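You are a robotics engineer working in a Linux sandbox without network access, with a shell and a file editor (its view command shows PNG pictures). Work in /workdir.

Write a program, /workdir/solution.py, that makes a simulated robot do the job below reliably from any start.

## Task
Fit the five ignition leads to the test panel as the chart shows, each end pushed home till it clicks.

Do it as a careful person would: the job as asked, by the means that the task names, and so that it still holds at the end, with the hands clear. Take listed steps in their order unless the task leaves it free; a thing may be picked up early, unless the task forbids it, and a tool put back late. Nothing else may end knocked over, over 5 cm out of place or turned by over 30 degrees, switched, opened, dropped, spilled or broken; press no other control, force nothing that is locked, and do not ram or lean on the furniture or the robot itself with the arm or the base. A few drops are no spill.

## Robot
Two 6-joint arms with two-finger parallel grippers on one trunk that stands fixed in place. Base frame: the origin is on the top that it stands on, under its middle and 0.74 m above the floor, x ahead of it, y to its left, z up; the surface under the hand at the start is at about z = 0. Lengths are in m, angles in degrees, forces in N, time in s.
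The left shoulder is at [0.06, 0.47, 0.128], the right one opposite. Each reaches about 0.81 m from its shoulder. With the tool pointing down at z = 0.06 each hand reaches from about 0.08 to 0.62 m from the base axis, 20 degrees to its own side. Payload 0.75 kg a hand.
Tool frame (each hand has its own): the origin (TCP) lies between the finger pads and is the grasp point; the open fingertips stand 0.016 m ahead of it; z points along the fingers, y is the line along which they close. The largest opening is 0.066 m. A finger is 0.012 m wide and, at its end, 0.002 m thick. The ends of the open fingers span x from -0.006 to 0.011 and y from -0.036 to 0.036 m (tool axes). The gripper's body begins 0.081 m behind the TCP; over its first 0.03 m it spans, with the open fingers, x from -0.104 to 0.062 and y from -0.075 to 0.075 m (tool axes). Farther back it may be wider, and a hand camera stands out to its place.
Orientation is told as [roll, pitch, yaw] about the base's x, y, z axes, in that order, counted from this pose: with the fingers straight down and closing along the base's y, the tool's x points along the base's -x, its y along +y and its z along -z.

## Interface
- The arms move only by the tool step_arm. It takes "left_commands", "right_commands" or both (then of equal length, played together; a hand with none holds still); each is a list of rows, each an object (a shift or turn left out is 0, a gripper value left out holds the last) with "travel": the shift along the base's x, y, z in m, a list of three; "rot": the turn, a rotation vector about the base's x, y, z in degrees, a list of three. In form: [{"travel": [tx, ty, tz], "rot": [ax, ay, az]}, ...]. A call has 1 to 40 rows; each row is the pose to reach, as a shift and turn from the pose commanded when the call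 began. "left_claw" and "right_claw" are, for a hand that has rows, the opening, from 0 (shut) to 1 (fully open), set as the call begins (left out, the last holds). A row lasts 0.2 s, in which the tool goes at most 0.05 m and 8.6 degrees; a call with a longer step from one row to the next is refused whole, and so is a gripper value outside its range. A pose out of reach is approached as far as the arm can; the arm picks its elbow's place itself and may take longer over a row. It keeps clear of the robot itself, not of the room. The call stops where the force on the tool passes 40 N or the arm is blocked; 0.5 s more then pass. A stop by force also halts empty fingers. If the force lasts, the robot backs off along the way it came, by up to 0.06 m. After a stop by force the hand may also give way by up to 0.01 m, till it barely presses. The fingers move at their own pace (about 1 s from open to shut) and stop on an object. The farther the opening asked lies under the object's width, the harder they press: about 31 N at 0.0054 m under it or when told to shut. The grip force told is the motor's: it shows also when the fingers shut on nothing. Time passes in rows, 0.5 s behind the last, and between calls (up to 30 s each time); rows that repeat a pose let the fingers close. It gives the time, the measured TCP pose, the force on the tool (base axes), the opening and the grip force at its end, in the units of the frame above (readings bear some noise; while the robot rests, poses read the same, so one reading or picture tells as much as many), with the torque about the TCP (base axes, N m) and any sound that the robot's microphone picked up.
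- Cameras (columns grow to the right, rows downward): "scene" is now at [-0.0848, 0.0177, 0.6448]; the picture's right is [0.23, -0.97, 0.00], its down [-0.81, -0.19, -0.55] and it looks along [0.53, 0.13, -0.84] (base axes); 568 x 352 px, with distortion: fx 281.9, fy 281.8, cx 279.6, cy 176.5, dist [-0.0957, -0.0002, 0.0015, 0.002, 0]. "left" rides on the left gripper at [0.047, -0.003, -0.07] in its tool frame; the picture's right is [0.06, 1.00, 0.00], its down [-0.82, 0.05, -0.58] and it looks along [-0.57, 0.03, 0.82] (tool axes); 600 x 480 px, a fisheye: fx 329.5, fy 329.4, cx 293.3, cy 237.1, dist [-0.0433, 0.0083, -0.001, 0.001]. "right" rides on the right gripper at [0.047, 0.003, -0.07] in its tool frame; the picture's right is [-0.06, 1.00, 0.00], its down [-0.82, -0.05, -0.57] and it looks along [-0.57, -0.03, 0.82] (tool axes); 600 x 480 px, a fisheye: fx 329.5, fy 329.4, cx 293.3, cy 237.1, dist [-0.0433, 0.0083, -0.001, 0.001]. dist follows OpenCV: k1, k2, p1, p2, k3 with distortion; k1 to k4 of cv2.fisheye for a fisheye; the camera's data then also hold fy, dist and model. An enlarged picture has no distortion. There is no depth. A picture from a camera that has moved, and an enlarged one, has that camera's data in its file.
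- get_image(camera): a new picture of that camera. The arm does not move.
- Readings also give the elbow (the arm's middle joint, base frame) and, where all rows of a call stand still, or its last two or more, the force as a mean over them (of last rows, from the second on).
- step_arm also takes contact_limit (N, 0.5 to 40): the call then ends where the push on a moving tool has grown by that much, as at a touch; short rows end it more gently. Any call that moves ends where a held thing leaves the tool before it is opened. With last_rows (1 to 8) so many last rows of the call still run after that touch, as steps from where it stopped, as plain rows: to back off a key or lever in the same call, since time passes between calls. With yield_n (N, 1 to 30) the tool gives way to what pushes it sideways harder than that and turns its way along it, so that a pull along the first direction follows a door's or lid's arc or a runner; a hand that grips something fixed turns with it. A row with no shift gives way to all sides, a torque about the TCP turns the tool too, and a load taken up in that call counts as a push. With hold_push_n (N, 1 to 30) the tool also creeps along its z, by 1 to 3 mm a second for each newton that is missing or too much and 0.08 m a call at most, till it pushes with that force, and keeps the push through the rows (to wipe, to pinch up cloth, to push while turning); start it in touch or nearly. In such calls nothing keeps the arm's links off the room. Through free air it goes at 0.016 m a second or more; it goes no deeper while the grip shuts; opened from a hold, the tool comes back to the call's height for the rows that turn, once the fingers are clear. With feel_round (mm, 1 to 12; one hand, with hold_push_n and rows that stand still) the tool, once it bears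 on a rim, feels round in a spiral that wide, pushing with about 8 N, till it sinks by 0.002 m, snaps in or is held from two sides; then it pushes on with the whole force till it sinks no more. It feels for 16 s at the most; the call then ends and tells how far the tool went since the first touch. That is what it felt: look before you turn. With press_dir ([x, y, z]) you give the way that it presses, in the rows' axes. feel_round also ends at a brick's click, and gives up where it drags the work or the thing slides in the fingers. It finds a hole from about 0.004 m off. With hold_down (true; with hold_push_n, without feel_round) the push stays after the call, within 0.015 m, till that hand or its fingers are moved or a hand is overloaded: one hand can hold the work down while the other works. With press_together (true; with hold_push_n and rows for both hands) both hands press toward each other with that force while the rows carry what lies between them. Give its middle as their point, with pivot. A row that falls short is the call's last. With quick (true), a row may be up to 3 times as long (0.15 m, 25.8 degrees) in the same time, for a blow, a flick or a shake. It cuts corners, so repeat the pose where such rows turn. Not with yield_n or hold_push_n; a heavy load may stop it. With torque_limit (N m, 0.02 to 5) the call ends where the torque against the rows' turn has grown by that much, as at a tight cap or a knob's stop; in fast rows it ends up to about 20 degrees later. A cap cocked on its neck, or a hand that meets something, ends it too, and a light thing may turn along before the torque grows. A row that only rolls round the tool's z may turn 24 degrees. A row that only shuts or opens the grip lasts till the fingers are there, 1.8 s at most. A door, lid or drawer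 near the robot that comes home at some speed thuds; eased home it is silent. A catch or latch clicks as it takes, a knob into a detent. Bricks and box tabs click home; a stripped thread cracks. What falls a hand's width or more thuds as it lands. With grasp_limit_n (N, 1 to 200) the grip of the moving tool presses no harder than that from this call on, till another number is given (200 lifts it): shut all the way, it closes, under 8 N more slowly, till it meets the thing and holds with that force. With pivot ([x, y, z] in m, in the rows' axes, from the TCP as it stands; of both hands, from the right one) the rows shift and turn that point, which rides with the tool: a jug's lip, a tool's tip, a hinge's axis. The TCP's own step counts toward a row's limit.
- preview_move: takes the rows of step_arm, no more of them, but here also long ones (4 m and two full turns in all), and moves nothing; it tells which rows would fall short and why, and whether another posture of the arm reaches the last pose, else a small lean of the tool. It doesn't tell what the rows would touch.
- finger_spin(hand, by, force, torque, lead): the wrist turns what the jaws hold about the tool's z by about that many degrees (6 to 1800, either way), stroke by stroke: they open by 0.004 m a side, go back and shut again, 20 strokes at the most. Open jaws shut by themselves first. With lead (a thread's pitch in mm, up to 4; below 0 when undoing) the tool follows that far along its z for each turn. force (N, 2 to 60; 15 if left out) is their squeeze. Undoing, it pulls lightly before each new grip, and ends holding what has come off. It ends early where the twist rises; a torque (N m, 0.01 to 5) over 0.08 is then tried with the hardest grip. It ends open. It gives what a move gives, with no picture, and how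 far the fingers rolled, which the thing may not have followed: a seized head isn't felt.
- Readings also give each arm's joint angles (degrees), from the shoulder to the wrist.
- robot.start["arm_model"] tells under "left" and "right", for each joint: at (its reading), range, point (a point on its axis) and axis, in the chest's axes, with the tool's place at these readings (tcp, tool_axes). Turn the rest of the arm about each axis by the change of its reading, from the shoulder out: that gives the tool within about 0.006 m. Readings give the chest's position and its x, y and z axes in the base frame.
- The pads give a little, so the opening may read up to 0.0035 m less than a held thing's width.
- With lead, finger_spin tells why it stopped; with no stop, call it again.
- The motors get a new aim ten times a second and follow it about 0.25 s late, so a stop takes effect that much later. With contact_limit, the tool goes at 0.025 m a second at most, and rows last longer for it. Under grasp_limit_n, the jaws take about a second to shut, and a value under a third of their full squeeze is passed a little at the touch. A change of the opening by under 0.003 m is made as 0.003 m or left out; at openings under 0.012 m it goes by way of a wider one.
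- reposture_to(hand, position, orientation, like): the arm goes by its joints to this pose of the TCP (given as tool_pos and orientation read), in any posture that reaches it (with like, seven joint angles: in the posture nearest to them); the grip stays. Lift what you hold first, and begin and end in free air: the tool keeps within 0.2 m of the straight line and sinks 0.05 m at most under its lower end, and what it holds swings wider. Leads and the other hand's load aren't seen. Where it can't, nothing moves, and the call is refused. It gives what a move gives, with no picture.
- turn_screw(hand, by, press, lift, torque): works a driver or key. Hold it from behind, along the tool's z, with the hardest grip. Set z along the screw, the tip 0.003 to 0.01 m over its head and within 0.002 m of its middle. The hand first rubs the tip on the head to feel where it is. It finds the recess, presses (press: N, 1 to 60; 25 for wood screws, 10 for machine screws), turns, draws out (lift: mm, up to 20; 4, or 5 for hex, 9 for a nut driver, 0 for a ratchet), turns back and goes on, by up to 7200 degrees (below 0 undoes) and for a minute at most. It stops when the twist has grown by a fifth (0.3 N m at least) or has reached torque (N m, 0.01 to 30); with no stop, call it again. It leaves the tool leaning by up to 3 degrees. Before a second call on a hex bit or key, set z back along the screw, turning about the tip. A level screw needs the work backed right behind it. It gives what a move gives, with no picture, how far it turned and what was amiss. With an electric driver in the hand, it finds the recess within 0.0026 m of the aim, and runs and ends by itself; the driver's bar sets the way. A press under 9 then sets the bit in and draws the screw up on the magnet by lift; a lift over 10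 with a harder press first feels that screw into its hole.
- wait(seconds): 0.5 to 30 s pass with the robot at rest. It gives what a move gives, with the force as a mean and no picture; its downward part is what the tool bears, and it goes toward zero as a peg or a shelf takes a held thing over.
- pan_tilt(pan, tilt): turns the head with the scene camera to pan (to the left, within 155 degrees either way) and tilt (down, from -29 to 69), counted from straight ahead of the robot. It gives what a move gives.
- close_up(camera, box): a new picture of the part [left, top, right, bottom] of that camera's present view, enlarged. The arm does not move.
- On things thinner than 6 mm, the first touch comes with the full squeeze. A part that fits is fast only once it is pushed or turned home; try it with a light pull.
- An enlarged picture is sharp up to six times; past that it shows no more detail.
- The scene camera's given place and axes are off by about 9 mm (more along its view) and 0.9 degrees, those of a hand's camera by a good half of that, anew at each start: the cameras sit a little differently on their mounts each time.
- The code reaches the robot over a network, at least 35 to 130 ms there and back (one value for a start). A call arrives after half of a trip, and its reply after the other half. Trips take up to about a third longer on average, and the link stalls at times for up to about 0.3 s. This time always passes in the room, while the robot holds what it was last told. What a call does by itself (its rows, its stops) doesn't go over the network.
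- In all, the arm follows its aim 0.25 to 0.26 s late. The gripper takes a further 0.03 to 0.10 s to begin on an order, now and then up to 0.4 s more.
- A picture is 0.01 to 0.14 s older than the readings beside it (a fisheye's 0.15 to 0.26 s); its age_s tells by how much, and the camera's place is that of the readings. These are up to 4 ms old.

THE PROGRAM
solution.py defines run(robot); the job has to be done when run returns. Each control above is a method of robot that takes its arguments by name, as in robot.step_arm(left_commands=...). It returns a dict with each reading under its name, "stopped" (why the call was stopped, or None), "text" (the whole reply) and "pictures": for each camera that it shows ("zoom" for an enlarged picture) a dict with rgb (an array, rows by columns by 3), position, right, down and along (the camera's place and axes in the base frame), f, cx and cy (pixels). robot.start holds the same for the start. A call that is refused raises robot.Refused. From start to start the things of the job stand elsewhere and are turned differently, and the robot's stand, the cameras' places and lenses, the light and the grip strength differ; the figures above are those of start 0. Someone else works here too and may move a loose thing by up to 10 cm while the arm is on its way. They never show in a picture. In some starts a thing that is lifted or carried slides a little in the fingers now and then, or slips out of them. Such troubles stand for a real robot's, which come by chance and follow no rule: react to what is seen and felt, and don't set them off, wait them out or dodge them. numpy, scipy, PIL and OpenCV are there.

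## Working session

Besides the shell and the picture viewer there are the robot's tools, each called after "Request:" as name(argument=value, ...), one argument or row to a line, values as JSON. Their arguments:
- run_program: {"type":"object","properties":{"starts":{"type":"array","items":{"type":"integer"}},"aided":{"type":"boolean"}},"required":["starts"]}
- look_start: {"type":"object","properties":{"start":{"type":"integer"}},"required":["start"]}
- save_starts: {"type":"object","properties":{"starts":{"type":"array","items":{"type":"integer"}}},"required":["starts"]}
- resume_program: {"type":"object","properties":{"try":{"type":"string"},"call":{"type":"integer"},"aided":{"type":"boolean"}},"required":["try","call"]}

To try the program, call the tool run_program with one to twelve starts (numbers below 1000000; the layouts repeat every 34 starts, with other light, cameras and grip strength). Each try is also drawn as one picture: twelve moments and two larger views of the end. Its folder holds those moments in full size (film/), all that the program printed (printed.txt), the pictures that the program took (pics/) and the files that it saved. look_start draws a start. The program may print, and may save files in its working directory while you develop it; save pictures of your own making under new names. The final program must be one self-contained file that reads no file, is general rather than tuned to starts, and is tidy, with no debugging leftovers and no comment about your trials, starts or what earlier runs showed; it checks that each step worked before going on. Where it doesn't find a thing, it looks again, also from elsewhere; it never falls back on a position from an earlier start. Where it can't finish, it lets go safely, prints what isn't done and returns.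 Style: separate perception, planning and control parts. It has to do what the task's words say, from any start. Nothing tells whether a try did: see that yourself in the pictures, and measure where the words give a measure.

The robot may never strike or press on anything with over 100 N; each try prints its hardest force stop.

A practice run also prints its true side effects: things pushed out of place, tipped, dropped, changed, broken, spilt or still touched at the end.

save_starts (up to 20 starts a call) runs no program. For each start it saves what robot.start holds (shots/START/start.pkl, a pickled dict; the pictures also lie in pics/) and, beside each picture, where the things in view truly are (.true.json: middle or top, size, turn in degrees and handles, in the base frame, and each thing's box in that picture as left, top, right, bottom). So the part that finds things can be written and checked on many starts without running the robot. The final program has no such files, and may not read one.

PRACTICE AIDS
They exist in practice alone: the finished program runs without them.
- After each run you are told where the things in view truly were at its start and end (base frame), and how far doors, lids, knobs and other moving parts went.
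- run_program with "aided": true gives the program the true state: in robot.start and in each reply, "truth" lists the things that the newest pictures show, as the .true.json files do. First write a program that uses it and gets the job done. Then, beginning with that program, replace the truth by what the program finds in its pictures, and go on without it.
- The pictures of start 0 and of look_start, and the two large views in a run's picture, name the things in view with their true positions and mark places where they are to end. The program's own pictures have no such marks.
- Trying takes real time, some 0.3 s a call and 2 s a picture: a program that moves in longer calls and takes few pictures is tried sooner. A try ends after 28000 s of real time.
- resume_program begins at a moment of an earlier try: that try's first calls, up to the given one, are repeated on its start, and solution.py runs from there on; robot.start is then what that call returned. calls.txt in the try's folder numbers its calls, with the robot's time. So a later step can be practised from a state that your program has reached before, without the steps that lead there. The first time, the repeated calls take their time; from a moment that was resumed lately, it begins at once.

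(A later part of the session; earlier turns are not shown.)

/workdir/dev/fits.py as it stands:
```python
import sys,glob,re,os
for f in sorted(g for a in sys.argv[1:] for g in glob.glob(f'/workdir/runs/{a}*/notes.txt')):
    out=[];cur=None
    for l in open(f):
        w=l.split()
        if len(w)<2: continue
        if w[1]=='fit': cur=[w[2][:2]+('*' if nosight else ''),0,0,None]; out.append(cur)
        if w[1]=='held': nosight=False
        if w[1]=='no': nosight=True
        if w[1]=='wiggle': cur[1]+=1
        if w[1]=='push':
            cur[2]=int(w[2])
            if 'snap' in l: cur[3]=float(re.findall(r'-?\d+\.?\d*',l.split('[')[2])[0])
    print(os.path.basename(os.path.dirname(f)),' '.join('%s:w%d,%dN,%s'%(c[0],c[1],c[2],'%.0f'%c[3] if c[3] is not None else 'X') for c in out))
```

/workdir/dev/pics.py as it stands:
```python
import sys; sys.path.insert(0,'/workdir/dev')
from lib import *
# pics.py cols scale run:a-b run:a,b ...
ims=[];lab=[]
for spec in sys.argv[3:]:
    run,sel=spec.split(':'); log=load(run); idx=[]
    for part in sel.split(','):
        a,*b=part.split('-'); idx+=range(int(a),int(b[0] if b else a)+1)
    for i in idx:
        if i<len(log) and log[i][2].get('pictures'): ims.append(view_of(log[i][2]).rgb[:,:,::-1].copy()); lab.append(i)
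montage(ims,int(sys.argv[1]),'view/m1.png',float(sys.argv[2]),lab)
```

Request:
run_program(
  starts=[44,46,59,55,35,36,39,40,42,45,48,49],
)

```text
start 44: the program ran to its end; ended at 733 s after 387 calls; force stops 2, the hardest at 50 N; side effects: none; picture: runs/028_start44/film.png
truly, at the start (base frame, m): orange plug lead middle [0.254, 0.138, 0.003]; orange tower plug middle [0.377, 0.144, 0.008], turned -97.0 degrees; spark plug boot middle [0.372, 0.102, 0.009], turned -97.0 degrees; orange plug lead middle [0.424, 0.308, 0.003]; orange tower plug middle [0.548, 0.308, 0.008], turned -107.0 degrees; spark plug boot middle [0.536, 0.268, 0.009], turned -107.0 degrees; orange plug lead middle [0.347, 0.425, 0.003]; orange tower plug middle [0.459, 0.375, 0.008], turned -124.0 degrees; spark plug boot middle [0.436, 0.34, 0.009], turned -124.0 degrees; orange plug lead middle [0.449, -0.262, 0.012]; orange tower plug middle [0.538, -0.344, 0.007], turned -142.0 degrees; spark plug boot middle [0.55, -0.308, 0.009], turned -124.0 degrees; grey coil lead middle [0.28, -0.197, 0.003]; grey tower plug middle [0.395, -0.237, 0.008], turned -118.0 degrees; grey tower plug middle [0.373, -0.275, 0.008], turned -120.0 degrees
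truly, at the end (base frame, m): orange plug lead middle [0.322, -0.034, 0.044]; orange tower plug middle [0.423, -0.114, 0.049], turned -92.0 degrees; spark plug boot middle [0.427, 0.043, 0.062], turned -89.0 degrees; orange plug lead middle [0.328, -0.009, 0.059]; orange tower plug middle [0.424, -0.095, 0.089], turned -91.0 degrees; spark plug boot middle [0.426, 0.085, 0.062], turned -89.0 degrees; orange plug lead middle [0.319, -0.066, 0.081]; orange tower plug middle [0.424, -0.135, 0.107], turned -93.0 degrees; spark plug boot middle [0.427, 0.001, 0.062], turned -89.0 degrees; orange plug lead middle [0.322, -0.105, 0.044]; orange tower plug middle [0.424, -0.154, 0.067], turned -90.0 degrees; spark plug boot middle [0.427, -0.041, 0.062], turned -89.0 degrees; grey coil lead middle [0.313, -0.166, 0.055]; grey tower plug middle [0.424, -0.213, 0.07], turned -90.0 degrees; grey tower plug middle [0.423, -0.125, 0.078], turned -89.0 degrees; ball bearing middle [0.245, -0.735, 0.007], turned -90.0 degrees
Setback at socket 4: the right arm was stopped in row 3 (right hand): the force on the tool passed its limit at 42 N (the readings are from after the stop); the commanded pose is now the measured one
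Setback at socket 4: the right arm was stopped in row 3 (right hand): the force on the tool passed its limit at 50 N (the readings are from after the stop); the commanded pose is now the measured one
All five leads are fitted.
real 1310 s, in calls 1179 s, cpu 63 s

start 46: the program ran to its end; ended at 905 s after 494 calls; force stops 0; side effects: none; picture: runs/028_start46/film.png
truly, at the start (base frame, m): orange plug lead middle [0.344, 0.196, 0.003]; orange tower plug middle [0.467, 0.223, 0.008], turned -96.0 degrees; spark plug boot middle [0.462, 0.181, 0.009], turned -96.0 degrees; orange plug lead middle [0.136, 0.277, 0.005]; orange tower plug middle [0.26, 0.287, 0.008], turned -95.0 degrees; spark plug boot middle [0.252, 0.232, 0.009], turned -101.0 degrees; orange plug lead middle [0.235, 0.229, 0.003]; orange tower plug middle [0.35, 0.271, 0.008], turned -81.0 degrees; spark plug boot middle [0.358, 0.229, 0.009], turned -80.0 degrees; orange plug lead middle [0.281, -0.4, 0.009]; orange tower plug middle [0.38, -0.474, 0.008], turned 61.0 degrees; spark plug boot middle [0.392, -0.447, 0.008], turned 56.0 degrees; grey coil lead middle [0.294, -0.338, 0.003]; grey tower plug middle [0.407, -0.299, 0.008], turned -80.0 degrees; grey tower plug middle [0.412, -0.321, 0.008], turned -73.0 degrees
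truly, at the end (base frame, m): orange plug lead middle [0.223, -0.033, 0.041]; orange tower plug middle [0.324, -0.114, 0.049], turned -92.0 degrees; spark plug boot middle [0.328, 0.043, 0.062], turned -89.0 degrees; orange plug lead middle [0.123, 0.115, 0.009]; orange tower plug middle [0.235, 0.224, 0.007], turned -53.0 degrees; spark plug boot middle [0.202, -0.022, 0.014], turned -143.0 degrees; orange plug lead middle [0.232, -0.007, 0.05]; orange tower plug middle [0.324, -0.095, 0.088], turned -93.0 degrees; spark plug boot middle [0.328, 0.085, 0.062], turned -89.0 degrees; orange plug lead middle [0.209, -0.099, 0.047]; orange tower plug middle [0.324, -0.154, 0.067], turned 90.0 degrees; spark plug boot middle [0.327, -0.041, 0.062], turned 91.0 degrees; grey coil lead middle [0.213, -0.166, 0.056]; grey tower plug middle [0.324, -0.213, 0.07], turned -91.0 degrees; grey tower plug middle [0.324, -0.125, 0.078], turned -89.0 degrees; short shaft middle [0.27, -0.767, 0.046], turned -90.0 degrees
Not done: no plug is home in 3, yellow.
real 1661 s, in calls 1492 s, cpu 80 s

start 59: the program ran to its end; ended at 976 s after 538 calls; force stops 0; side effects: none; picture: runs/028_start59/film.png
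truly, at the start (base frame, m): orange plug lead middle [0.459, 0.369, 0.01]; orange tower plug middle [0.581, 0.346, 0.008], turned -126.0 degrees; spark plug boot middle [0.557, 0.312, 0.009], turned -126.0 degrees; orange plug lead middle [0.372, 0.348, 0.003]; orange tower plug middle [0.453, 0.439, 0.008], turned -51.0 degrees; spark plug boot middle [0.48, 0.406, 0.009], turned -52.0 degrees; orange plug lead middle [0.303, 0.492, 0.003]; orange tower plug middle [0.421, 0.528, 0.008], turned -83.0 degrees; spark plug boot middle [0.426, 0.486, 0.009], turned -83.0 degrees; orange plug lead middle [0.353, -0.288, 0.003]; orange tower plug middle [0.472, -0.257, 0.008], turned -85.0 degrees; spark plug boot middle [0.475, -0.299, 0.009], turned -85.0 degrees; grey coil lead middle [0.296, -0.017, 0.003]; grey tower plug middle [0.417, -0.012, 0.008], turned -98.0 degrees; grey tower plug middle [0.411, -0.054, 0.008], turned -98.0 degrees; short shaft middle [0.37, -0.617, 0.046], turned -90.0 degrees
truly, at the end (base frame, m): orange plug lead middle [0.313, 0.092, 0.067]; orange tower plug middle [0.424, 0.015, 0.107], turned 89.0 degrees; spark plug boot middle [0.427, 0.151, 0.062], turned 90.0 degrees; orange plug lead middle [0.322, 0.115, 0.039]; orange tower plug middle [0.424, 0.036, 0.049], turned -92.0 degrees; spark plug boot middle [0.426, 0.193, 0.062], turned -89.0 degrees; orange plug lead middle [0.331, 0.145, 0.055]; orange tower plug middle [0.424, 0.055, 0.088], turned -92.0 degrees; spark plug boot middle [0.428, 0.235, 0.062], turned -89.0 degrees; orange plug lead middle [0.316, 0.056, 0.049]; orange tower plug middle [0.424, -0.004, 0.067], turned -91.0 degrees; spark plug boot middle [0.428, 0.109, 0.062], turned -89.0 degrees;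 grey coil lead middle [0.313, -0.016, 0.057]; grey tower plug middle [0.424, -0.063, 0.07], turned -91.0 degrees; grey tower plug middle [0.424, 0.025, 0.078], turned -89.0 degrees; short shaft middle [0.37, -0.617, 0.046], turned -90.0 degrees
All five leads are fitted.
real 1778 s, in calls 1630 s, cpu 73 s

start 55: the program ran to its end; ended at 669 s after 352 calls; force stops 0; side effects: none; picture: runs/028_start55/film.png
truly, at the start (base frame, m): orange plug lead middle [0.227, 0.157, 0.003]; orange tower plug middle [0.337, 0.212, 0.008], turned -73.0 degrees; spark plug boot middle [0.349, 0.172, 0.009], turned -73.0 degrees; orange plug lead middle [0.353, 0.36, 0.003]; orange tower plug middle [0.472, 0.335, 0.008], turned -114.0 degrees; spark plug boot middle [0.455, 0.289, 0.009], turned -114.0 degrees; orange plug lead middle [0.439, 0.431, 0.003]; orange tower plug middle [0.56, 0.413, 0.008], turned -107.0 degrees; spark plug boot middle [0.549, 0.376, 0.009], turned -108.0 degrees; orange plug lead middle [0.32, -0.272, 0.003]; orange tower plug middle [0.443, -0.276, 0.008], turned -101.0 degrees; spark plug boot middle [0.435, -0.317, 0.009], turned -101.0 degrees; grey coil lead middle [0.28, -0.102, 0.003]; grey tower plug middle [0.395, -0.063, 0.008], turned -81.0 degrees; grey tower plug middle [0.401, -0.104, 0.008], turned -81.0 degrees; short shaft middle [0.37, -0.667, 0.046], turned -90.0 degrees
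truly, at the end (base frame, m): orange plug lead middle [0.322, 0.066, 0.039]; orange tower plug middle [0.424, -0.014, 0.049], turned -91.0 degrees; spark plug boot middle [0.427, 0.143, 0.062], turned -89.0 degrees; orange plug lead middle [0.328, 0.093, 0.056]; orange tower plug middle [0.422, 0.005, 0.088], turned -92.0 degrees; spark plug boot middle [0.426, 0.185, 0.062], turned -89.0 degrees; orange plug lead middle [0.32, 0.032, 0.077]; orange tower plug middle [0.424, -0.035, 0.107], turned -91.0 degrees; spark plug boot middle [0.428, 0.101, 0.062], turned -89.0 degrees; orange plug lead middle [0.316, 0.006, 0.049]; orange tower plug middle [0.424, -0.054, 0.067], turned -90.0 degrees; spark plug boot middle [0.428, 0.059, 0.062], turned -89.0 degrees; grey coil lead middle [0.313, -0.066, 0.054]; grey tower plug middle [0.423, -0.113, 0.07], turned -91.0 degrees; grey tower plug middle [0.423, -0.025, 0.078], turned -89.0 degrees; ball bearing middle [0.245, -0.635, 0.007], turned -90.0 degrees
All five leads are fitted.
real 1221 s, in calls 1113 s, cpu 54 s

start 35: the program ran to its end; ended at 687 s after 376 calls; force stops 1, the hardest at 40 N; side effects: none; picture: runs/028_start35/film.png
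truly, at the start (base frame, m): orange plug lead middle [0.289, 0.076, 0.003]; orange tower plug middle [0.402, 0.125, 0.008], turned -76.0 degrees; spark plug boot middle [0.412, 0.084, 0.009], turned -76.0 degrees; orange plug lead middle [0.441, 0.291, 0.003]; orange tower plug middle [0.559, 0.325, 0.008], turned -84.0 degrees; spark plug boot middle [0.564, 0.284, 0.009], turned -84.0 degrees; orange plug lead middle [0.221, 0.339, 0.003]; orange tower plug middle [0.34, 0.369, 0.008], turned -86.0 degrees; spark plug boot middle [0.343, 0.327, 0.009], turned -86.0 degrees; orange plug lead middle [0.411, -0.337, 0.003]; orange tower plug middle [0.518, -0.279, 0.008], turned -71.0 degrees; spark plug boot middle [0.532, -0.318, 0.009], turned -71.0 degrees; grey coil lead middle [0.215, -0.241, 0.003]; grey tower plug middle [0.332, -0.273, 0.008], turned -115.0 degrees; grey tower plug middle [0.315, -0.311, 0.008], turned -115.0 degrees
truly, at the end (base frame, m): orange plug lead middle [0.323, -0.036, 0.044]; orange tower plug middle [0.424, -0.114, 0.049], turned -90.0 degrees; spark plug boot middle [0.428, 0.043, 0.062], turned -89.0 degrees; orange plug lead middle [0.328, -0.008, 0.058]; orange tower plug middle [0.424, -0.095, 0.089], turned -93.0 degrees; spark plug boot middle [0.427, 0.085, 0.062], turned -89.0 degrees; orange plug lead middle [0.32, -0.067, 0.079]; orange tower plug middle [0.424, -0.135, 0.107], turned -93.0 degrees; spark plug boot middle [0.428, 0.001, 0.062], turned -90.0 degrees; orange plug lead middle [0.316, -0.095, 0.045]; orange tower plug middle [0.424, -0.154, 0.067], turned -90.0 degrees; spark plug boot middle [0.427, -0.041, 0.062], turned -89.0 degrees; grey coil lead middle [0.313, -0.166, 0.055]; grey tower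 plug middle [0.424, -0.213, 0.07], turned -91.0 degrees; grey tower plug middle [0.424, -0.125, 0.078], turned -89.0 degrees; ball bearing middle [0.245, -0.735, 0.007], turned -90.0 degrees
Setback at socket 4: the right arm was stopped in row 2 (right hand): the force on the tool passed its limit at 40 N (the readings are from after the stop); the commanded pose is now the measured one
All five leads are fitted.
real 1211 s, in calls 1092 s, cpu 56 s

start 36: the program ran to its end; ended at 696 s after 363 calls; force stops 0; side effects: none; picture: runs/028_start36/film.png
truly, at the start (base frame, m): orange plug lead middle [0.225, 0.312, 0.005]; orange tower plug middle [0.349, 0.297, 0.008], turned -108.0 degrees; spark plug boot middle [0.321, 0.23, 0.014], turned -120.0 degrees; orange plug lead middle [0.347, 0.253, 0.003]; orange tower plug middle [0.464, 0.28, 0.008], turned -90.0 degrees; spark plug boot middle [0.47, 0.244, 0.009], turned -84.0 degrees; orange plug lead middle [0.341, 0.338, 0.006]; orange tower plug middle [0.452, 0.386, 0.008], turned -72.0 degrees; spark plug boot middle [0.465, 0.347, 0.009], turned -72.0 degrees; orange plug lead middle [0.398, -0.182, 0.014]; orange tower plug middle [0.514, -0.214, 0.008], turned -114.0 degrees; spark plug boot middle [0.497, -0.252, 0.009], turned -113.0 degrees; grey coil lead middle [0.263, -0.267, 0.003]; grey tower plug middle [0.367, -0.205, 0.008], turned -69.0 degrees; grey tower plug middle [0.382, -0.244, 0.008], turned -69.0 degrees
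truly, at the end (base frame, m): orange plug lead middle [0.288, 0.074, 0.069]; orange tower plug middle [0.374, -0.035, 0.108], turned -92.0 degrees; spark plug boot middle [0.378, 0.185, 0.062], turned -90.0 degrees; orange plug lead middle [0.262, 0.054, 0.055]; orange tower plug middle [0.373, 0.004, 0.088], turned -91.0 degrees; spark plug boot middle [0.377, 0.101, 0.062], turned -89.0 degrees; orange plug lead middle [0.275, 0.065, 0.034]; orange tower plug middle [0.374, -0.014, 0.049], turned -91.0 degrees; spark plug boot middle [0.378, 0.143, 0.062], turned -89.0 degrees; orange plug lead middle [0.271, 0.005, 0.055]; orange tower plug middle [0.374, -0.054, 0.067], turned -91.0 degrees; spark plug boot middle [0.378, 0.059, 0.062], turned -89.0 degrees; grey coil lead middle [0.263, -0.065, 0.055]; grey tower plug middle [0.374, -0.113, 0.07], turned -90.0 degrees; grey tower plug middle [0.374, -0.025, 0.078], turned -89.0 degrees; short shaft middle [0.32, -0.667, 0.046], turned -90.0 degrees
Setback at socket 3: the plug is no longer where it was seen
Setback at socket 3: the plug is no longer where it was seen
All five leads are fitted.
real 1306 s, in calls 1173 s, cpu 67 s

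start 39: the program ran to its end; ended at 800 s after 420 calls; force stops 0; side effects: none; picture: runs/028_start39/film.png
truly, at the start (base frame, m): orange plug lead middle [0.215, 0.116, 0.003]; orange tower plug middle [0.337, 0.129, 0.008], turned -94.0 degrees; spark plug boot middle [0.335, 0.087, 0.009], turned -94.0 degrees; orange plug lead middle [0.438, 0.369, 0.007]; orange tower plug middle [0.542, 0.314, 0.008], turned -123.0 degrees; spark plug boot middle [0.519, 0.279, 0.009], turned -123.0 degrees; orange plug lead middle [0.339, 0.329, 0.003]; orange tower plug middle [0.449, 0.384, 0.008], turned -73.0 degrees; spark plug boot middle [0.461, 0.344, 0.009], turned -73.0 degrees; orange plug lead middle [0.28, -0.415, 0.003]; orange tower plug middle [0.403, -0.407, 0.008], turned -96.0 degrees; spark plug boot middle [0.398, -0.449, 0.009], turned -96.0 degrees; grey coil lead middle [0.266, -0.16, 0.003]; grey tower plug middle [0.375, -0.212, 0.008], turned -126.0 degrees; grey tower plug middle [0.35, -0.246, 0.008], turned -126.0 degrees
truly, at the end (base frame, m): orange plug lead middle [0.324, -0.034, 0.041]; orange tower plug middle [0.423, -0.114, 0.049], turned -92.0 degrees; spark plug boot middle [0.428, 0.043, 0.062], turned -89.0 degrees; orange plug lead middle [0.39, -0.004, 0.069]; orange tower plug middle [0.423, -0.095, 0.089], turned -93.0 degrees; spark plug boot middle [0.428, 0.085, 0.062], turned -89.0 degrees; orange plug lead middle [0.322, -0.072, 0.075]; orange tower plug middle [0.424, -0.135, 0.107], turned -93.0 degrees; spark plug boot middle [0.427, 0.001, 0.062], turned -89.0 degrees; orange plug lead middle [0.319, -0.087, 0.045]; orange tower plug middle [0.424, -0.154, 0.067], turned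 -92.0 degrees; spark plug boot middle [0.427, -0.041, 0.062], turned -89.0 degrees; grey coil lead middle [0.313, -0.167, 0.056]; grey tower plug middle [0.424, -0.213, 0.07], turned -91.0 degrees; grey tower plug middle [0.424, -0.125, 0.078], turned -89.0 degrees; ball bearing middle [0.245, -0.735, 0.007], turned -90.0 degrees
Setback at socket 3: the plug is no longer where it was seen
Setback at socket 3: the plug is no longer where it was seen
All five leads are fitted.
real 1518 s, in calls 1372 s, cpu 68 s

start 40: the program ran to its end; ended at 659 s after 361 calls; force stops 0; side effects: none; picture: runs/028_start40/film.png
truly, at the start (base frame, m): orange plug lead middle [0.226, 0.232, 0.003]; orange tower plug middle [0.333, 0.292, 0.008], turned -70.0 degrees; spark plug boot middle [0.347, 0.252, 0.009], turned -70.0 degrees; orange plug lead middle [0.398, 0.29, 0.003]; orange tower plug middle [0.49, 0.291, 0.008], turned -65.0 degrees; spark plug boot middle [0.508, 0.253, 0.009], turned -65.0 degrees; orange plug lead middle [0.422, 0.38, 0.003]; orange tower plug middle [0.544, 0.378, 0.008], turned -101.0 degrees; spark plug boot middle [0.537, 0.336, 0.009], turned -101.0 degrees; orange plug lead middle [0.376, -0.415, 0.003]; orange tower plug middle [0.457, -0.322, 0.008], turned -51.0 degrees; spark plug boot middle [0.484, -0.355, 0.009], turned -51.0 degrees; grey coil lead middle [0.414, -0.249, 0.003]; grey tower plug middle [0.526, -0.201, 0.008], turned -77.0 degrees; grey tower plug middle [0.535, -0.242, 0.008], turned -77.0 degrees
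truly, at the end (base frame, m): orange plug lead middle [0.322, 0.065, 0.04]; orange tower plug middle [0.424, -0.014, 0.049], turned -91.0 degrees; spark plug boot middle [0.427, 0.143, 0.062], turned -89.0 degrees; orange plug lead middle [0.33, 0.04, 0.11]; orange tower plug middle [0.424, -0.036, 0.107], turned -90.0 degrees; spark plug boot middle [0.428, 0.101, 0.062], turned -90.0 degrees; orange plug lead middle [0.329, 0.093, 0.057]; orange tower plug middle [0.424, 0.005, 0.088], turned -92.0 degrees; spark plug boot middle [0.428, 0.185, 0.062], turned -89.0 degrees; orange plug lead middle [0.316, 0.006, 0.048]; orange tower plug middle [0.424, -0.054, 0.067], turned -90.0 degrees; spark plug boot middle [0.428, 0.059, 0.062], turned -89.0 degrees; grey coil lead middle [0.313, -0.065, 0.057]; grey tower plug middle [0.423, -0.113, 0.07], turned -90.0 degrees; grey tower plug middle [0.424, -0.025, 0.078], turned -89.0 degrees; ball bearing middle [0.245, -0.635, 0.007], turned -90.0 degrees
All five leads are fitted.
real 1230 s, in calls 1109 s, cpu 59 s

start 42: the program ran to its end; ended at 601 s after 315 calls; force stops 0; side effects: none; picture: runs/028_start42/film.png
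truly, at the start (base frame, m): orange plug lead middle [0.143, 0.124, 0.003]; orange tower plug middle [0.253, 0.177, 0.008], turned -74.0 degrees; spark plug boot middle [0.265, 0.137, 0.009], turned -74.0 degrees; orange plug lead middle [0.268, 0.29, 0.003]; orange tower plug middle [0.384, 0.33, 0.008], turned -81.0 degrees; spark plug boot middle [0.391, 0.289, 0.009], turned -81.0 degrees; orange plug lead middle [0.333, 0.394, 0.003]; orange tower plug middle [0.448, 0.439, 0.008], turned -78.0 degrees; spark plug boot middle [0.456, 0.397, 0.009], turned -78.0 degrees; orange plug lead middle [0.382, -0.37, 0.003]; orange tower plug middle [0.479, -0.296, 0.008], turned -62.0 degrees; spark plug boot middle [0.499, -0.333, 0.009], turned -62.0 degrees; grey coil lead middle [0.186, -0.176, 0.003]; grey tower plug middle [0.304, -0.147, 0.008], turned -86.0 degrees; grey tower plug middle [0.307, -0.189, 0.008], turned -86.0 degrees
truly, at the end (base frame, m): orange plug lead middle [0.273, 0.016, 0.041]; orange tower plug middle [0.374, -0.064, 0.049], turned -91.0 degrees; spark plug boot middle [0.378, 0.093, 0.062], turned -89.0 degrees; orange plug lead middle [0.278, 0.043, 0.057]; orange tower plug middle [0.374, -0.045, 0.088], turned -92.0 degrees; spark plug boot middle [0.377, 0.135, 0.062], turned -89.0 degrees; orange plug lead middle [0.27, -0.017, 0.077]; orange tower plug middle [0.374, -0.085, 0.107], turned -91.0 degrees; spark plug boot middle [0.378, 0.051, 0.062], turned -89.0 degrees; orange plug lead middle [0.267, -0.044, 0.046]; orange tower plug middle [0.374, -0.104, 0.067], turned -91.0 degrees; spark plug boot middle [0.378, 0.009, 0.062], turned -90.0 degrees; grey coil lead middle [0.264, -0.115, 0.054]; grey tower plug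 middle [0.374, -0.163, 0.07], turned -90.0 degrees; grey tower plug middle [0.374, -0.075, 0.078], turned -89.0 degrees; short shaft middle [0.32, -0.717, 0.046], turned -90.0 degrees
All five leads are fitted.
real 1060 s, in calls 968 s, cpu 49 s

start 45: the program ran to its end; ended at 591 s after 318 calls; force stops 0; side effects: none; picture: runs/028_start45/film.png
truly, at the start (base frame, m): orange plug lead middle [0.154, 0.139, 0.003]; orange tower plug middle [0.242, 0.225, 0.008], turned -55.0 degrees; spark plug boot middle [0.266, 0.19, 0.009], turned -55.0 degrees; orange plug lead middle [0.192, 0.322, 0.003]; orange tower plug middle [0.315, 0.327, 0.008], turned -97.0 degrees; spark plug boot middle [0.31, 0.285, 0.009], turned -97.0 degrees; orange plug lead middle [0.384, 0.359, 0.003]; orange tower plug middle [0.5, 0.389, 0.008], turned -79.0 degrees; spark plug boot middle [0.508, 0.348, 0.009], turned -79.0 degrees; orange plug lead middle [0.416, -0.315, 0.003]; orange tower plug middle [0.535, -0.342, 0.008], turned -113.0 degrees; spark plug boot middle [0.519, -0.381, 0.009], turned -113.0 degrees; grey coil lead middle [0.154, -0.308, 0.003]; grey tower plug middle [0.258, -0.246, 0.008], turned -70.0 degrees; grey tower plug middle [0.273, -0.286, 0.008], turned -70.0 degrees
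truly, at the end (base frame, m): orange plug lead middle [0.273, 0.015, 0.039]; orange tower plug middle [0.374, -0.064, 0.049], turned -92.0 degrees; spark plug boot middle [0.378, 0.093, 0.062], turned -89.0 degrees; orange plug lead middle [0.279, 0.043, 0.056]; orange tower plug middle [0.374, -0.045, 0.088], turned -92.0 degrees; spark plug boot middle [0.378, 0.135, 0.062], turned -89.0 degrees; orange plug lead middle [0.27, -0.02, 0.077]; orange tower plug middle [0.374, -0.085, 0.107], turned -91.0 degrees; spark plug boot middle [0.377, 0.051, 0.062], turned -90.0 degrees; orange plug lead middle [0.267, -0.044, 0.046]; orange tower plug middle [0.374, -0.104, 0.067], turned -91.0 degrees; spark plug boot middle [0.377, 0.009, 0.062], turned -89.0 degrees; grey coil lead middle [0.263, -0.115, 0.054]; grey tower plug middle [0.373, -0.163, 0.07], turned -90.0 degrees; grey tower plug middle [0.374, -0.075, 0.078], turned -88.0 degrees; short shaft middle [0.32, -0.717, 0.046], turned -90.0 degrees
All five leads are fitted.
real 1048 s, in calls 954 s, cpu 47 s

start 48: the program ran to its end; ended at 607 s after 325 calls; force stops 0; side effects: none; picture: runs/028_start48/film.png
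truly, at the start (base frame, m): orange plug lead middle [0.189, 0.23, 0.003]; orange tower plug middle [0.312, 0.24, 0.008], turned -95.0 degrees; spark plug boot middle [0.308, 0.198, 0.009], turned -95.0 degrees; orange plug lead middle [0.365, 0.421, 0.008]; orange tower plug middle [0.476, 0.373, 0.008], turned -123.0 degrees; spark plug boot middle [0.454, 0.338, 0.009], turned -123.0 degrees; orange plug lead middle [0.262, 0.434, 0.003]; orange tower plug middle [0.381, 0.465, 0.008], turned -85.0 degrees; spark plug boot middle [0.384, 0.423, 0.009], turned -85.0 degrees; orange plug lead middle [0.377, -0.192, 0.003]; orange tower plug middle [0.499, -0.19, 0.008], turned -99.0 degrees; spark plug boot middle [0.493, -0.231, 0.009], turned -99.0 degrees; grey coil lead middle [0.235, -0.031, 0.003]; grey tower plug middle [0.353, -0.055, 0.008], turned -112.0 degrees; grey tower plug middle [0.338, -0.094, 0.008], turned -112.0 degrees; short shaft middle [0.37, -0.617, 0.046], turned -90.0 degrees
truly, at the end (base frame, m): orange plug lead middle [0.323, 0.115, 0.042]; orange tower plug middle [0.424, 0.036, 0.049], turned -91.0 degrees; spark plug boot middle [0.428, 0.193, 0.062], turned -89.0 degrees; orange plug lead middle [0.33, 0.147, 0.055]; orange tower plug middle [0.423, 0.055, 0.088], turned -92.0 degrees; spark plug boot middle [0.428, 0.235, 0.062], turned -89.0 degrees; orange plug lead middle [0.319, 0.082, 0.076]; orange tower plug middle [0.424, 0.015, 0.107], turned -91.0 degrees; spark plug boot middle [0.427, 0.151, 0.062], turned -90.0 degrees; orange plug lead middle [0.316, 0.056, 0.047]; orange tower plug middle [0.424, -0.004, 0.067], turned -91.0 degrees; spark plug boot middle [0.427, 0.109, 0.062], turned -89.0 degrees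; grey coil lead middle [0.313, -0.014, 0.055]; grey tower plug middle [0.424, -0.063, 0.07], turned -91.0 degrees; grey tower plug middle [0.423, 0.025, 0.078], turned -90.0 degrees; ball bearing middle [0.245, -0.585, 0.007], turned -90.0 degrees
All five leads are fitted.
real 1088 s, in calls 974 s, cpu 52 s

start 49: the program ran to its end; ended at 843 s after 462 calls; force stops 0; side effects: none; picture: runs/028_start49/film.png
truly, at the start (base frame, m): orange plug lead middle [0.24, 0.258, 0.003]; orange tower plug middle [0.362, 0.245, 0.008], turned -106.0 degrees; spark plug boot middle [0.35, 0.204, 0.009], turned -106.0 degrees; orange plug lead middle [0.348, 0.378, 0.006]; orange tower plug middle [0.44, 0.305, 0.008], turned -135.0 degrees; spark plug boot middle [0.456, 0.324, 0.009], turned -110.0 degrees; orange plug lead middle [0.454, 0.423, 0.003]; orange tower plug middle [0.572, 0.457, 0.008], turned -83.0 degrees; spark plug boot middle [0.578, 0.415, 0.009], turned -85.0 degrees; orange plug lead middle [0.41, -0.219, 0.003]; orange tower plug middle [0.532, -0.231, 0.008], turned -105.0 degrees; spark plug boot middle [0.521, -0.271, 0.009], turned -105.0 degrees; grey coil lead middle [0.297, -0.048, 0.003]; grey tower plug middle [0.41, -0.089, 0.008], turned -120.0 degrees; grey tower plug middle [0.389, -0.125, 0.008], turned -120.0 degrees; short shaft middle [0.37, -0.667, 0.046], turned -90.0 degrees
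truly, at the end (base frame, m): orange plug lead middle [0.324, 0.066, 0.039]; orange tower plug middle [0.424, -0.014, 0.049], turned -91.0 degrees; spark plug boot middle [0.427, 0.143, 0.062], turned -89.0 degrees; orange plug lead middle [0.319, 0.036, 0.079]; orange tower plug middle [0.423, -0.035, 0.107], turned -92.0 degrees; spark plug boot middle [0.428, 0.101, 0.062], turned -90.0 degrees; orange plug lead middle [0.329, 0.092, 0.055]; orange tower plug middle [0.424, 0.004, 0.088], turned -92.0 degrees; spark plug boot middle [0.428, 0.185, 0.062], turned -89.0 degrees; orange plug lead middle [0.318, 0.012, 0.049]; orange tower plug middle [0.424, -0.054, 0.067], turned -92.0 degrees; spark plug boot middle [0.427, 0.059, 0.062], turned -89.0 degrees; grey coil lead middle [0.314, -0.063, 0.054]; grey tower plug middle [0.424, -0.113, 0.07], turned -91.0 degrees; grey tower plug middle [0.423, -0.025, 0.078], turned -89.0 degrees; ball bearing middle [0.245, -0.635, 0.007], turned -90.0 degrees
All five leads are fitted.
real 1537 s, in calls 1404 s, cpu 71 s
```

```bash
cd /workdir; ls runs/028_start36; cat > dev/dec.py <<'EOF'
import sys,glob,re
for a in sys.argv[1:]:
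  for f in sorted(glob.glob(f'/workdir/runs/{a}*/notes.txt')):
    out=[]
    for l in open(f):
        w=l.split()
        if len(w)<3: continue
        if w[1] in('left','right') and w[2]!='mount':
            if w[2] in('PRESS','UNPLUG'): out.append(f'{w[0]}{w[1][0]}:{w[2]}-{w[3]}')
            else:
                n=[float(x) for x in re.findall(r'-?\d+\.?\d*',l.split('[')[2])]
                out.append(f"{w[0]}{w[1][0]}:{w[2][0]}>{'~' if 'SHIFT' in l else w[3][:2]}({n[0]:.0f},{n[1]:.0f},{n[3]:.0f})"+(f'c{n[4]:.0f}' if n[4]%6>2 and 0 else ''))
        if w[1]=='SETBACK': out.append('!'+'_'.join(w[3:6]))
        if w[1]=='survey' and w[2]!='0': out.append('L'+w[2])
    print(f.split('/')[-2],' '.join(out))
EOF
python dev/dec.py 028_start36 028_start46 028_start59 028_start49 028_start39 028_start44 028_start35; python dev/fits.py 028
```

```text
calls.txt
film
film.png
log.pkl
notes.txt
pics
printed.txt
solution.py
028_start36 [31]l:b>2(121,385,21) L1 L2 [67]l:o>bl(-69,375,61) [96]r:o>gr(159,-199,-24) L1 [125]r:b>4(-35,-135,-31) [163]r:g>co(4,-164,25) [187]r:g>mi(-36,-206,-37) [213]l:b>1(-26,244,-27) [240]l:o>wh(110,306,2) [266]l:o>~(-280,284,129) [285]l:o>~(-177,66,-120) !plug_is_no [293]l:o>~(-180,62,-152) !plug_is_no [303]l:b>3(-122,260,90) [331]l:o>ye(-194,313,180)
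028_start46 [31]l:b>2(168,306,-4) [59]l:o>bl(-121,314,63) [93]r:b>4(92,-343,-35) [125]r:o>gr(-82,-86,-47) [150]r:g>~(88,-202,-22) [166]r:g>co(-10,-212,-3) [192]r:g>mi(-95,-249,-59) [217]l:b>1(62,363,11) [246]l:o>wh(-1,361,20) [273]l:o>~(-84,358,39) [289]l:o>~(-95,310,29) [305]l:o>~(-80,326,27) [321]l:o>~(-79,321,26) [337]l:o>~(-76,311,23) [353]l:o>~(-76,336,28) [369]l:o>~(-78,331,28) [385]l:o>ye(-80,328,27) L1 L2 [423]l:UNPLUG-yellow [448]l:o>~(-74,357,35) [464]l:o>~(-77,353,35) [480]l:o>~(-81,334,32)
028_start59 [31]l:b>2(85,406,32) [60]l:o>bl(-60,322,50) [86]r:o>gr(67,-281,4) L1 [119]r:b>4(-71,-188,-52) [160]l:PRESS-4 [178]r:g>~(6,-81,-7) [194]r:g>co(-54,-121,26) [221]r:g>mi(-107,-256,-63) [248]l:b>1(30,469,10) L1 [280]l:o>wh(-103,368,64) [305]l:o>~(164,303,-14) [325]l:b>3(13,354,-15) [353]l:UNPLUG-3 [377]l:o>ye(-59,395,-17) [403]l:UNPLUG-yellow [427]l:o>ye(-77,506,6) [456]l:UNPLUG-yellow [480]l:o>ye(-64,524,52) [511]l:b>3(-98,219,80)
028_start49 [31]l:b>2(-48,222,-15) [59]l:o>bl(-32,289,34) [87]r:o>gr(128,-213,-16) [114]r:b>4(-51,-230,-52) [148]r:g>~(-18,-112,-29) [164]r:g>co(-69,-164,23) [191]r:g>mi(-108,-258,-65) [217]l:b>1(184,446,7) L1 L2 [255]l:o>wh(16,396,24) [283]l:b>3(56,349,-12) L1 L2 L3 [325]l:UNPLUG-3 [349]l:o>ye(-76,475,1) L1 [385]l:UNPLUG-yellow [407]l:b>3(-140,229,-50) [434]l:o>ye(-151,347,67)
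028_start39 [32]l:b>2(-62,212,-3) [61]l:o>bl(-36,291,37) [94]r:o>gr(-2,-286,-8) [120]r:b>4(-75,-241,-58) [148]r:g>co(-34,-101,-35) [174]r:g>mi(-12,-189,-26) [201]l:b>1(119,391,-30) [231]l:o>wh(-46,367,46) [268]l:o>~(-59,141,41) !plug_is_no [278]l:o>ye(43,436,-16) [305]l:UNPLUG-yellow [333]l:o>~(-40,246,8) [349]l:o>~(-56,141,40) !plug_is_no [359]l:b>3(-138,140,-64) [392]l:o>ye(-124,366,62)
028_start44 [33]l:b>2(-24,225,-7) [65]l:o>bl(-28,283,33) [92]r:o>gr(124,-240,-52) [120]r:b>4(-67,-214,-61) !right_arm_was [132]r:b>4(-71,-214,-66) !right_arm_was [144]r:UNPLUG-green [167]r:o>gr(-54,-415,-32) [193]r:b>4(-63,-227,-62) [223]r:g>co(-24,-111,-19) [249]r:g>mi(-23,-197,-31) [275]l:b>1(139,386,-15) [304]l:o>wh(-52,335,40) [333]l:b>3(34,452,-32) [363]l:o>ye(-89,311,59)
028_start35 [31]l:b>2(14,217,14) [66]l:o>bl(-12,264,28) [107]r:PRESS-blue [123]r:b>~(136,-186,17) [139]r:o>gr(-69,-267,-17) [165]r:b>4(-119,-237,-67) !right_arm_was [177]r:b>4(-125,-238,-70) [205]r:g>co(-75,-159,-24) [230]r:g>mi(-73,-231,-50) [255]l:b>1(171,415,10) [284]l:o>wh(-48,341,43) [317]l:b>3(-53,458,7) [348]l:o>ye(-126,320,74)
028_start35 2:w1,26N,23 bl*:w3,18N,14 gr:w1,14N,14 4:w1,14N,22 co:w1,14N,14 mi:w1,14N,14 1:w1,18N,22 wh:w1,18N,14 3:w1,18N,23 ye:w2,18N,14
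028_start36 2:w1,18N,23 bl:w2,14N,14 gr:w2,14N,15 4:w1,26N,24 co:w1,10N,15 mi*:w1,14N,14 1:w1,14N,24 wh:w1,10N,13 3:w1,18N,22 ye:w1,22N,15
028_start39 2:w1,18N,23 bl:w1,22N,13 gr:w1,18N,15 4:w1,18N,22 co:w1,18N,15 mi:w1,14N,15 1:w1,18N,23 wh:w1,24N,13 ye:w2,10N,14 3:w2,22N,22 ye:w2,10N,14
028_start40 2:w1,14N,22 bl:w2,18N,14 gr*:w1,14N,14 4*:w1,22N,23 co*:w1,18N,14 mi:w2,18N,14 1:w1,18N,24 wh*:w1,0N,X wh*:w2,22N,14 3:w3,0N,X 3:w1,18N,23 ye:w2,10N,13
028_start42 2:w1,18N,23 bl:w1,14N,14 gr:w2,14N,15 4:w1,18N,24 co:w1,14N,15 mi:w2,10N,14 1:w1,14N,23 wh:w1,14N,14 3:w1,18N,24 ye:w1,10N,14
028_start44 2:w1,22N,22 bl:w1,10N,14 gr:w1,18N,15 gr:w1,14N,14 4:w2,18N,23 co:w2,18N,14 mi:w1,14N,14 1:w1,18N,22 wh:w2,14N,14 3:w1,18N,22 ye:w2,10N,14
028_start45 2:w1,18N,22 bl:w3,14N,14 gr:w1,14N,14 4*:w2,18N,22 co:w1,10N,15 mi:w1,18N,14 1:w1,18N,23 wh:w2,26N,14 3:w1,18N,22 ye*:w1,14N,14
028_start46 2:w1,18N,23 bl:w2,24N,14 4:w1,18N,22 gr:w1,14N,15 co:w2,18N,14 mi:w1,10N,14 1:w2,22N,24 wh:w1,14N,14 ye:w1,14N,14
028_start48 2:w1,14N,23 bl:w1,14N,14 gr:w1,18N,15 4*:w1,24N,23 co:w1,10N,15 mi*:w1,10N,14 1:w1,18N,24 wh:w1,10N,13 3:w1,18N,22 ye:w1,18N,15
028_start49 2:w1,18N,23 bl:w1,14N,14 gr:w1,14N,14 4:w1,22N,22 co:w2,18N,14 mi*:w1,14N,13 1:w1,18N,24 wh:w2,10N,14 3:w2,18N,24 ye:w2,22N,15 3:w1,18N,23 ye:w2,18N,13
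028_start55 2:w1,18N,21 bl:w1,14N,13 gr:w1,18N,15 4:w1,22N,23 co:w1,10N,14 mi:w1,14N,13 1:w1,18N,22 wh:w2,14N,12 3:w1,18N,22 ye:w3,0N,X ye:w3,0N,X ye:w3,0N,X ye:w1,14N,14
028_start59 2*:w1,18N,21 bl*:w1,14N,15 gr:w2,18N,14 4:w1,22N,22 co:w1,18N,15 mi:w1,14N,14 1*:w1,18N,22 wh*:w1,14N,14 3*:w1,18N,23 ye*:w2,14N,15 ye*:w2,10N,14 ye*:w2,14N,14 3*:w1,14N,22
```

```bash
cd /workdir && grep -E "survey" runs/028_start36/notes.txt | cut -c1-120; sed -n '/^\[120\] right/,/^\[144\]/p' runs/028_start44/notes.txt | grep -v gap | cut -c1-150; sed -n '/^\[165\] right/,/^\[186\]/p' runs/028_start35/notes.txt | grep -v gap | cut -c1-150; python dev/pics.py 3 0.9 028_start36:30,212,239,242,265 028_start44:122,123,134
```

```text
[31] survey 0 10 plugs [(9, 3), (8, 2), (12, 3)] []
[58] survey 0 7 plugs [(9, 3), (12, 3), (28, 3)] [0.]
[62] survey 1 7 plugs [(4, 3), (12, -3), (3, 2)] [9.]
[67] survey 2 7 plugs [(2, 3), (10, 2), (12, -3)] [12.2]
[96] survey 0 6 plugs [(2, 3), (12, -3)] []
[121] survey 0 6 plugs [(2, 3), (7, 3), (28, -3)] [0.]
[125] survey 1 7 plugs [(7, -3), (2, 3), (2, 3)] [21.]
[163] survey 0 5 plugs [(2, 3), (2, 3)] []
[187] survey 0 4 plugs [(2, 3), (7, -2)] [24.1]
[213] survey 0 3 plugs [(2, 3)] []
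[240] survey 0 3 plugs [(10, 3)] [17.9]
[266] survey 0 1 plugs [] []
[285] survey 0 3 plugs [(28, -3)] []
[293] survey 0 4 plugs [(21, -1)] []
[303] survey 0 2 plugs [(28, -3)] []
[331] survey 0 1 plugs [(28, -3)] [3.]
[120] right boot 4 [ -67.  -213.6    8.5] -61  2.0
[122]     rating 0.6 0.91
[122]   lying [-5.   2.8  2.1] 2 [ 335.9 -297.9   10.6]
[122]   grip 26 0 0.044 0.027 [  6.3 -10.2  -0.3] 2.0
[124]   first down [ 5.2  5.9 11.9] [-5.3  0.5 27. ]
[128] SETBACK the right arm was stopped in row 3 (right hand): the force on the tool passed its limit at 42 N (the readings are from after the stop); 
[132] survey 0 8 plugs [(2, 3), (3, 3), (7, -2), (12, 3)] [23.9]
[132] right boot 4 [ -71.2 -214.4    8.5] -66  5.7
[134]     rating 0.62 0.89
[134]   lying [-2.4  2.9  2. ] 3 [ 337.2 -297.1   10.5]
[134]   grip 26 0 0.044 0.027 [  5.5 -10.7  -0.3] 1.94
[136]   first down [ 3.7  4.4 12. ] [-4.9  0.3 28.3]
[140] SETBACK the right arm was stopped in row 3 (right hand): the force on the tool passed its limit at 50 N (the readings are from after the stop); 
[144] survey 0 8 plugs [(2, 3), (3, 3), (7, -2), (12, -3)] [23.7]
[165] right boot 4 [-119.1 -237.     8.5] -67  1.1
[167]     rating 0.62 0.8
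[167]   lying [-5.5  2.5  3.6] 3 [ 298.4 -310.2   12.1]
[167]   grip 26 0 0.044 0.027 [  5.4 -10.6  -1.4] 2.0
[169]   first down [-0.4 -5.5  2.4] [-9.  -8.1 26.9]
[173] SETBACK the right arm was stopped in row 2 (right hand): the force on the tool passed its limit at 40 N (the readings are from after the stop); 
[177] survey 0 7 plugs [(5, 3), (4, 3), (9, 3), (28, -3)] [3.]
[177] right boot 4 [-124.8 -238.4    8.5] -70  4.6
[179]     rating 0.62 0.83
[179]   lying [-2.9  3.2  2.9] 0 [ 297.7 -309.9   11.4]
[179]   grip 26 0 0.044 0.027 [  3.9 -11.3  -1.4] 2.0
[181]   down [-1.  -3.1 -0.4] [-1.8 -1.6  6.1]
[185]     rating 0.67 0.98
[185]   held 0.0149 [ 3.8 -0.9 -3. ] [ 0.6 -0.3  1.2]
[188]     rating 0.44 0.83
[188]   held 0.0149 [-0.  -0.1 -0. ] [ 0.1 -0.1  0.1]
[188]   sighted ['4'] [ 0.5  0.1 -0.2]
[188]   fit 4 0 0.0 0 0
[190]    set [-2.8 -0.4 -0.7] [-0.2 -0.2] [-3.8 -7.  -0.6] 
[191]    wiggle 4 [ 6.4 -0.4 -0.2] [-0.  0.] [-2.9 -0.7 -1.9] 
[192]    push 10 [11.7 -0.1 -0.5] [-0.   0.6] [-11.3  -3.9  -2.7] 
[193]    push 10 [15.9 -0.  -0.3] [-0.2  0.2] [-15.6  -8.   -0.1] 
[194]    push 10 [16.7  0.2 -0.7] [ 0.1 -0.3] [-18.6 -10.7   2.1] 
[195]    push 14 [18.8  0.2 -0.5] [ 0.1 -0.4] [-23.4 -11.2   0.2] 
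[196]    push 14 [21.9  0.3 -0.4] [-0.  -0.3] [-22.4 -10.8  -0.1] snap
[200]    off [ 0.7  2.1 -3.7]
[205] survey 0 6 plugs [(5, 3), (9, -3), (4, 3)] []
[205] right grey coil [ -74.8 -158.7    7.5] -24  7.6
[207]     rating 0.76 0.94
[207]   lying [-4.2  3.   1.9] 0 [ 333.7 -255.5    9.4]
[207]   grip 26 0 0.031 0.025 [10.9 -5.  -0.1] 0.0
[209]   down [-0.  -0.3  0.3] [-0.4 -0.7  6.5]
[213]     rating 0.61 0.88
[213]   held 0.0134 [ 0.1 -0.2  0.3] [0.2 0.3 0.4]
[216]     rating 0.56 0.83
[216]   held 0.0134 [-0.  -0.1 -0.1] [ 0.  -0.2  0.1]
[216]   sighted ['coil'] [ 0.2  0.2 -0. ]
[216]   fit coil 0 0.0 0 0
[218]    set [-4.3 -0.4  0.2] [ 0. -0.] [-4.1 -2.9 -0.6] 
[219]    wiggle 4 [ 4.6  0.3 -0.6] [-0.1  0.1] [-6.4 -2.4 -0.9] 
[220]    push 10 [ 8.8  0.4 -0.6] [-0.1  1.1] [-11.8  -2.   -3.8] 
[221]    push 10 [10.8  1.  -0.8] [0.1 0.5] [-17.7  -5.5  -0.5] 
[222]    push 14 [13.9  0.9 -0.6] [0.1 0.4] [-18.3  -3.3  -2.2] snap
[226]    off [ 0.4  0.3 -4. ]
[230] survey 0 5 plugs [(5, 3), (4, -3), (11, -2)] [20.1]
[230] right grey middle [ -72.6 -230.6    7.5] -50  0.0
[232]     rating 0.77 0.98
[232]   lying [-2.4  3.4  1.2] 0 [ 346.1 -317.2    8.7]
[232]   grip 26 0 0.031 0.025 [ 7.7 -9.2 -0.2] 0.06
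[234]   down [-0.2  1.1  0.8] [-2.1  0.6 10.7]
[238]     rating 0.6 0.92
[238]   held 0.0127 [-0.5 -0.4  0.8] [ 0.3 -0.3  0.6]
[241]     rating 0.62 0.95
[241]   held 0.0127 [ 0.2 -0.1 -0.3] [0.1 0.  0.2]
[241]   sighted ['middle'] [ 0.1 -0.2  0.1]
[241]   fit middle 0 0.0 0 0
[243]    set [-3.7 -0.8 -0.5] [ 0.2 -0.2] [-3.7 -5.8 -0.3] 
[244]    wiggle 4 [ 5.5  0.1 -0. ] [-0.  -0.1] [-3.4 -0.8 -0.3] 
[245]    push 10 [8.7 0.3 0.1] [-0.2  0.3] [-12.5  -3.6  -1.1] 
[246]    push 10 [10.5  0.6  0.1] [-0.1  0.1] [-17.2  -7.4  -0.1] 
[247]    push 14 [14.3  1.  -0.1] [-0.2  0.5] [-19.2  -4.6  -1.3] snap
[251]    off [ 1.5  1.  -3.3]
[255] survey 0 4 plugs [(5, 3), (4, 3)] []
[255] left boot 1 [170.6 415.1   8.5] 10  8.8
[257]     rating 0.83 0.94
[257]   lying [-8.6 -2.  -0.2] -3 [553.  299.    8.3]
[257]   grip 26 0 0.044 0.027 [11.9  1.5 -0. ] 0.0
[259]   down [-0.4  0.1  1.7] [1.6 0.2 2.1]
[263]     rating 0.7 0.99
[263]   held 0.0156 [-0.3  0.3  0.8] [-0.2  0.2 -0.3]
[266]     rating 0.44 0.84
[266]   held 0.0156 [-0.  0. -0.] [-0. -0. -0.]
[266]   sighted ['1'] [ 0.7  0.1 -0. ]
[266]   fit 1 0 0.0 0 0
[268]    set [-3.2  0.2 -0.1] [0.  0.2] [-3.2  4.3  0. ] 
[269]    wiggle 4 [ 5.9  0.5 -0.3] [-0.1 -0.5] [-5.   3.6 -2.2] 
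[270]    push 10 [ 9.1  0.3 -0.4] [-0.2 -0.9] [-12.    3.   -1.8] 
[271]    push 10 [13.8  0.5 -0.5] [-0.3 -1. ] [-10.6   2.2  -3.3] 
[272]    push 10 [16.1  0.6 -0.5] [-0.1 -0.6] [-15.4   6.4  -0.5] 
[273]    push 10 [16.4  0.5 -0.6] [ 0.1 -0.3] [-17.1   7.2  -0.2] 
[274]    push 14 [17.1  0.3 -0.7] [ 0.1 -0.3] [-19.8   6.2  -0.1] 
[276]    push 18 [22.   0.4 -0.8] [-0.3 -0.9] [-22.1   4.3  -1.4] snap
[280]    off [ 0.6  0.1 -4. ]
[284] survey 0 3 plugs [(21, 2), (5, 3)] [10.4]
[284] left orange white [-47.7 341.    7.5] 43  0.3
[286]     rating 0.84 0.96
[286]   lying [-1.3 -1.9  0.7] -1 [361.8 210.    8.2]
[286]   grip 26 0 0.031 0.025 [ 8.8  8.1 -0. ] 0.27
[288]   down [ 0.1 -0.5  0.9] [-2.5  1.9  9.5]
[292]     rating 0.71 0.93
[292]   held 0.0127 [ 0.5 -0.1  0.8] [0.1 0.5 0.2]
[295]     rating 0.65 0.87
[295]   held 0.0127 [ 0.1  0.1 -0.2] [-0.1 -0.  -0.3]
[295]   sighted ['white'] [ 0.5 -0.3  0.5]
[295]   fit white 25 0.26 0 0
[297]    set [-3.9 -0.2 -0.4] [0.3 0.2] [-4.7  9.7 -1.5] 
[298]    wiggle 4 [ 4.6 -0.  -0. ] [-0.2 -0. ] [-3.9 -0.7  4.3] 
[300]    push 10 [ 8.   0.3 -0.2] [-0.6 -0.9] [-14.1   6.8  -0.6] 
[302]    push 10 [ 8.7  0.2 -0.3] [-0.2 -0.7] [-16.4   9.8   0.3] 
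[304]    push 14 [ 9.6  0.4 -0.2] [-0.4 -0.7] [-20.4   9.7  -0.2] 
[306]    push 18 [11.8 -0.  -0.1] [-0.6 -0.8] [-19.5   3.5  -0.5] 
[308]    push 18 [13.7  0.5  0.1] [-0.3 -0.1] [-19.2   2.4  -0.4] snap
[312]    off [ 6.2 -9.8 -0.5]
[317] survey 0 2 plugs [(5, 3)] []
[317] left boot 3 [-53.  457.5   8.5] 7  9.2
[319]     rating 0.82 0.92
[319]   lying [-4.2 -1.1  0.1] -2 [333.  340.8   8.6]
[319]   grip 26 0 0.044 0.027 [12.  1.  0.] 0.02
[321]   down [-1.1 -0.9  0.6] [-7.2  1.6 17.1]
[325]     rating 0.71 0.98
[325]   held 0.0156 [-0.9  0.   0.8] [-0.  -0.1 -0. ]
[328]     rating 0.43 0.85
[328]   held 0.0156 [-0.6  0.1 -1.2] [-0.1 -1.9 -0.1]
[328]   sighted ['3'] [0.  0.1 0. ]
[328]   fit 3 0 0.0 0 0
[330]    set [-3.1 -0.1 -0.6] [ 0. -0.] [-4.4  7.6 -0.3] 
[331]    wiggle 4 [ 6.6  0.4 -0. ] [-0.2 -0. ] [-4.1  2.2 -1. ] 
[332]    push 10 [14.5  0.4 -0.2] [-0.4 -0.6] [-10.2   1.8  -3.3] 
[333]    push 10 [15.5  0.3 -0.3] [-0.1 -0. ] [-16.9  10.   -0.3] 
[335]    push 14 [16.8  0.3 -0.4] [-0.2  0.5] [-20.8   9.1   0.3] 
[337]    push 18 [19.9  0.1 -0.1] [-0.6 -0. ] [-22.9   8.1  -1.3] 
[339]    push 18 [22.6  0.2  0.1] [-0.5 -0.4] [-22.1   5.9  -1.8] snap
[343]    off [ 1.9 -1.4 -3.6]
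[348] survey 0 1 plugs [(17, 2)] [14.]
[348] left orange yellow [-126.2  319.6    7.5] 74  0.6
[350]     rating 0.83 0.95
[350]   lying [-0.6 -1.5  1.8] -2 [296.6 180.5   9.3]
[350]   grip 26 0 0.031 0.025 [ 3.6 11.4 -0.7] 0.65
[352]   down [-0.2  0.5 -0.2] [-0.2  0.   6.6]
[356]     rating 0.7 0.97
[356]   held 0.0127 [-0.2 -0.  -0.3] [ 0.  -0.5  0.1]
[359]     rating 0.44 0.93
[359]   held 0.0127 [ 0.   0.2 -0.3] [-0.1 -0.2 -0.3]
[359]   sighted ['yellow'] [0.4 0.  0.1]
[359]   fit yellow 40 0.65 0 0
[361]    set [-3.1 -0.6 -0.4] [-0.   0.1] [-4.4  8.5 -0.4] 
[362]    wiggle 4 [ 1.4 -0.8 -0.9] [ 0.3 -0.1] [-9.9 10.6  2.1] 
[363]    wiggle 7 [ 8.4  0.7 -0.3] [-1.1 -0.8] [-3.8 -3.9 -4. ] 
[365]    push 10 [ 9.2  0.4 -0.6] [ 0.1 -0.3] [-14.7   8.1   1.4] 
[367]    push 14 [11.   0.4 -0.1] [-0.1 -0.4] [-17.4   5.1   0.6] 
[369]    push 18 [13.9  0.5  0. ] [-0.4 -0.2] [-21.7   5.2   1. ] snap
[373]    off [ 5.4 -9.3 -0.5]
```

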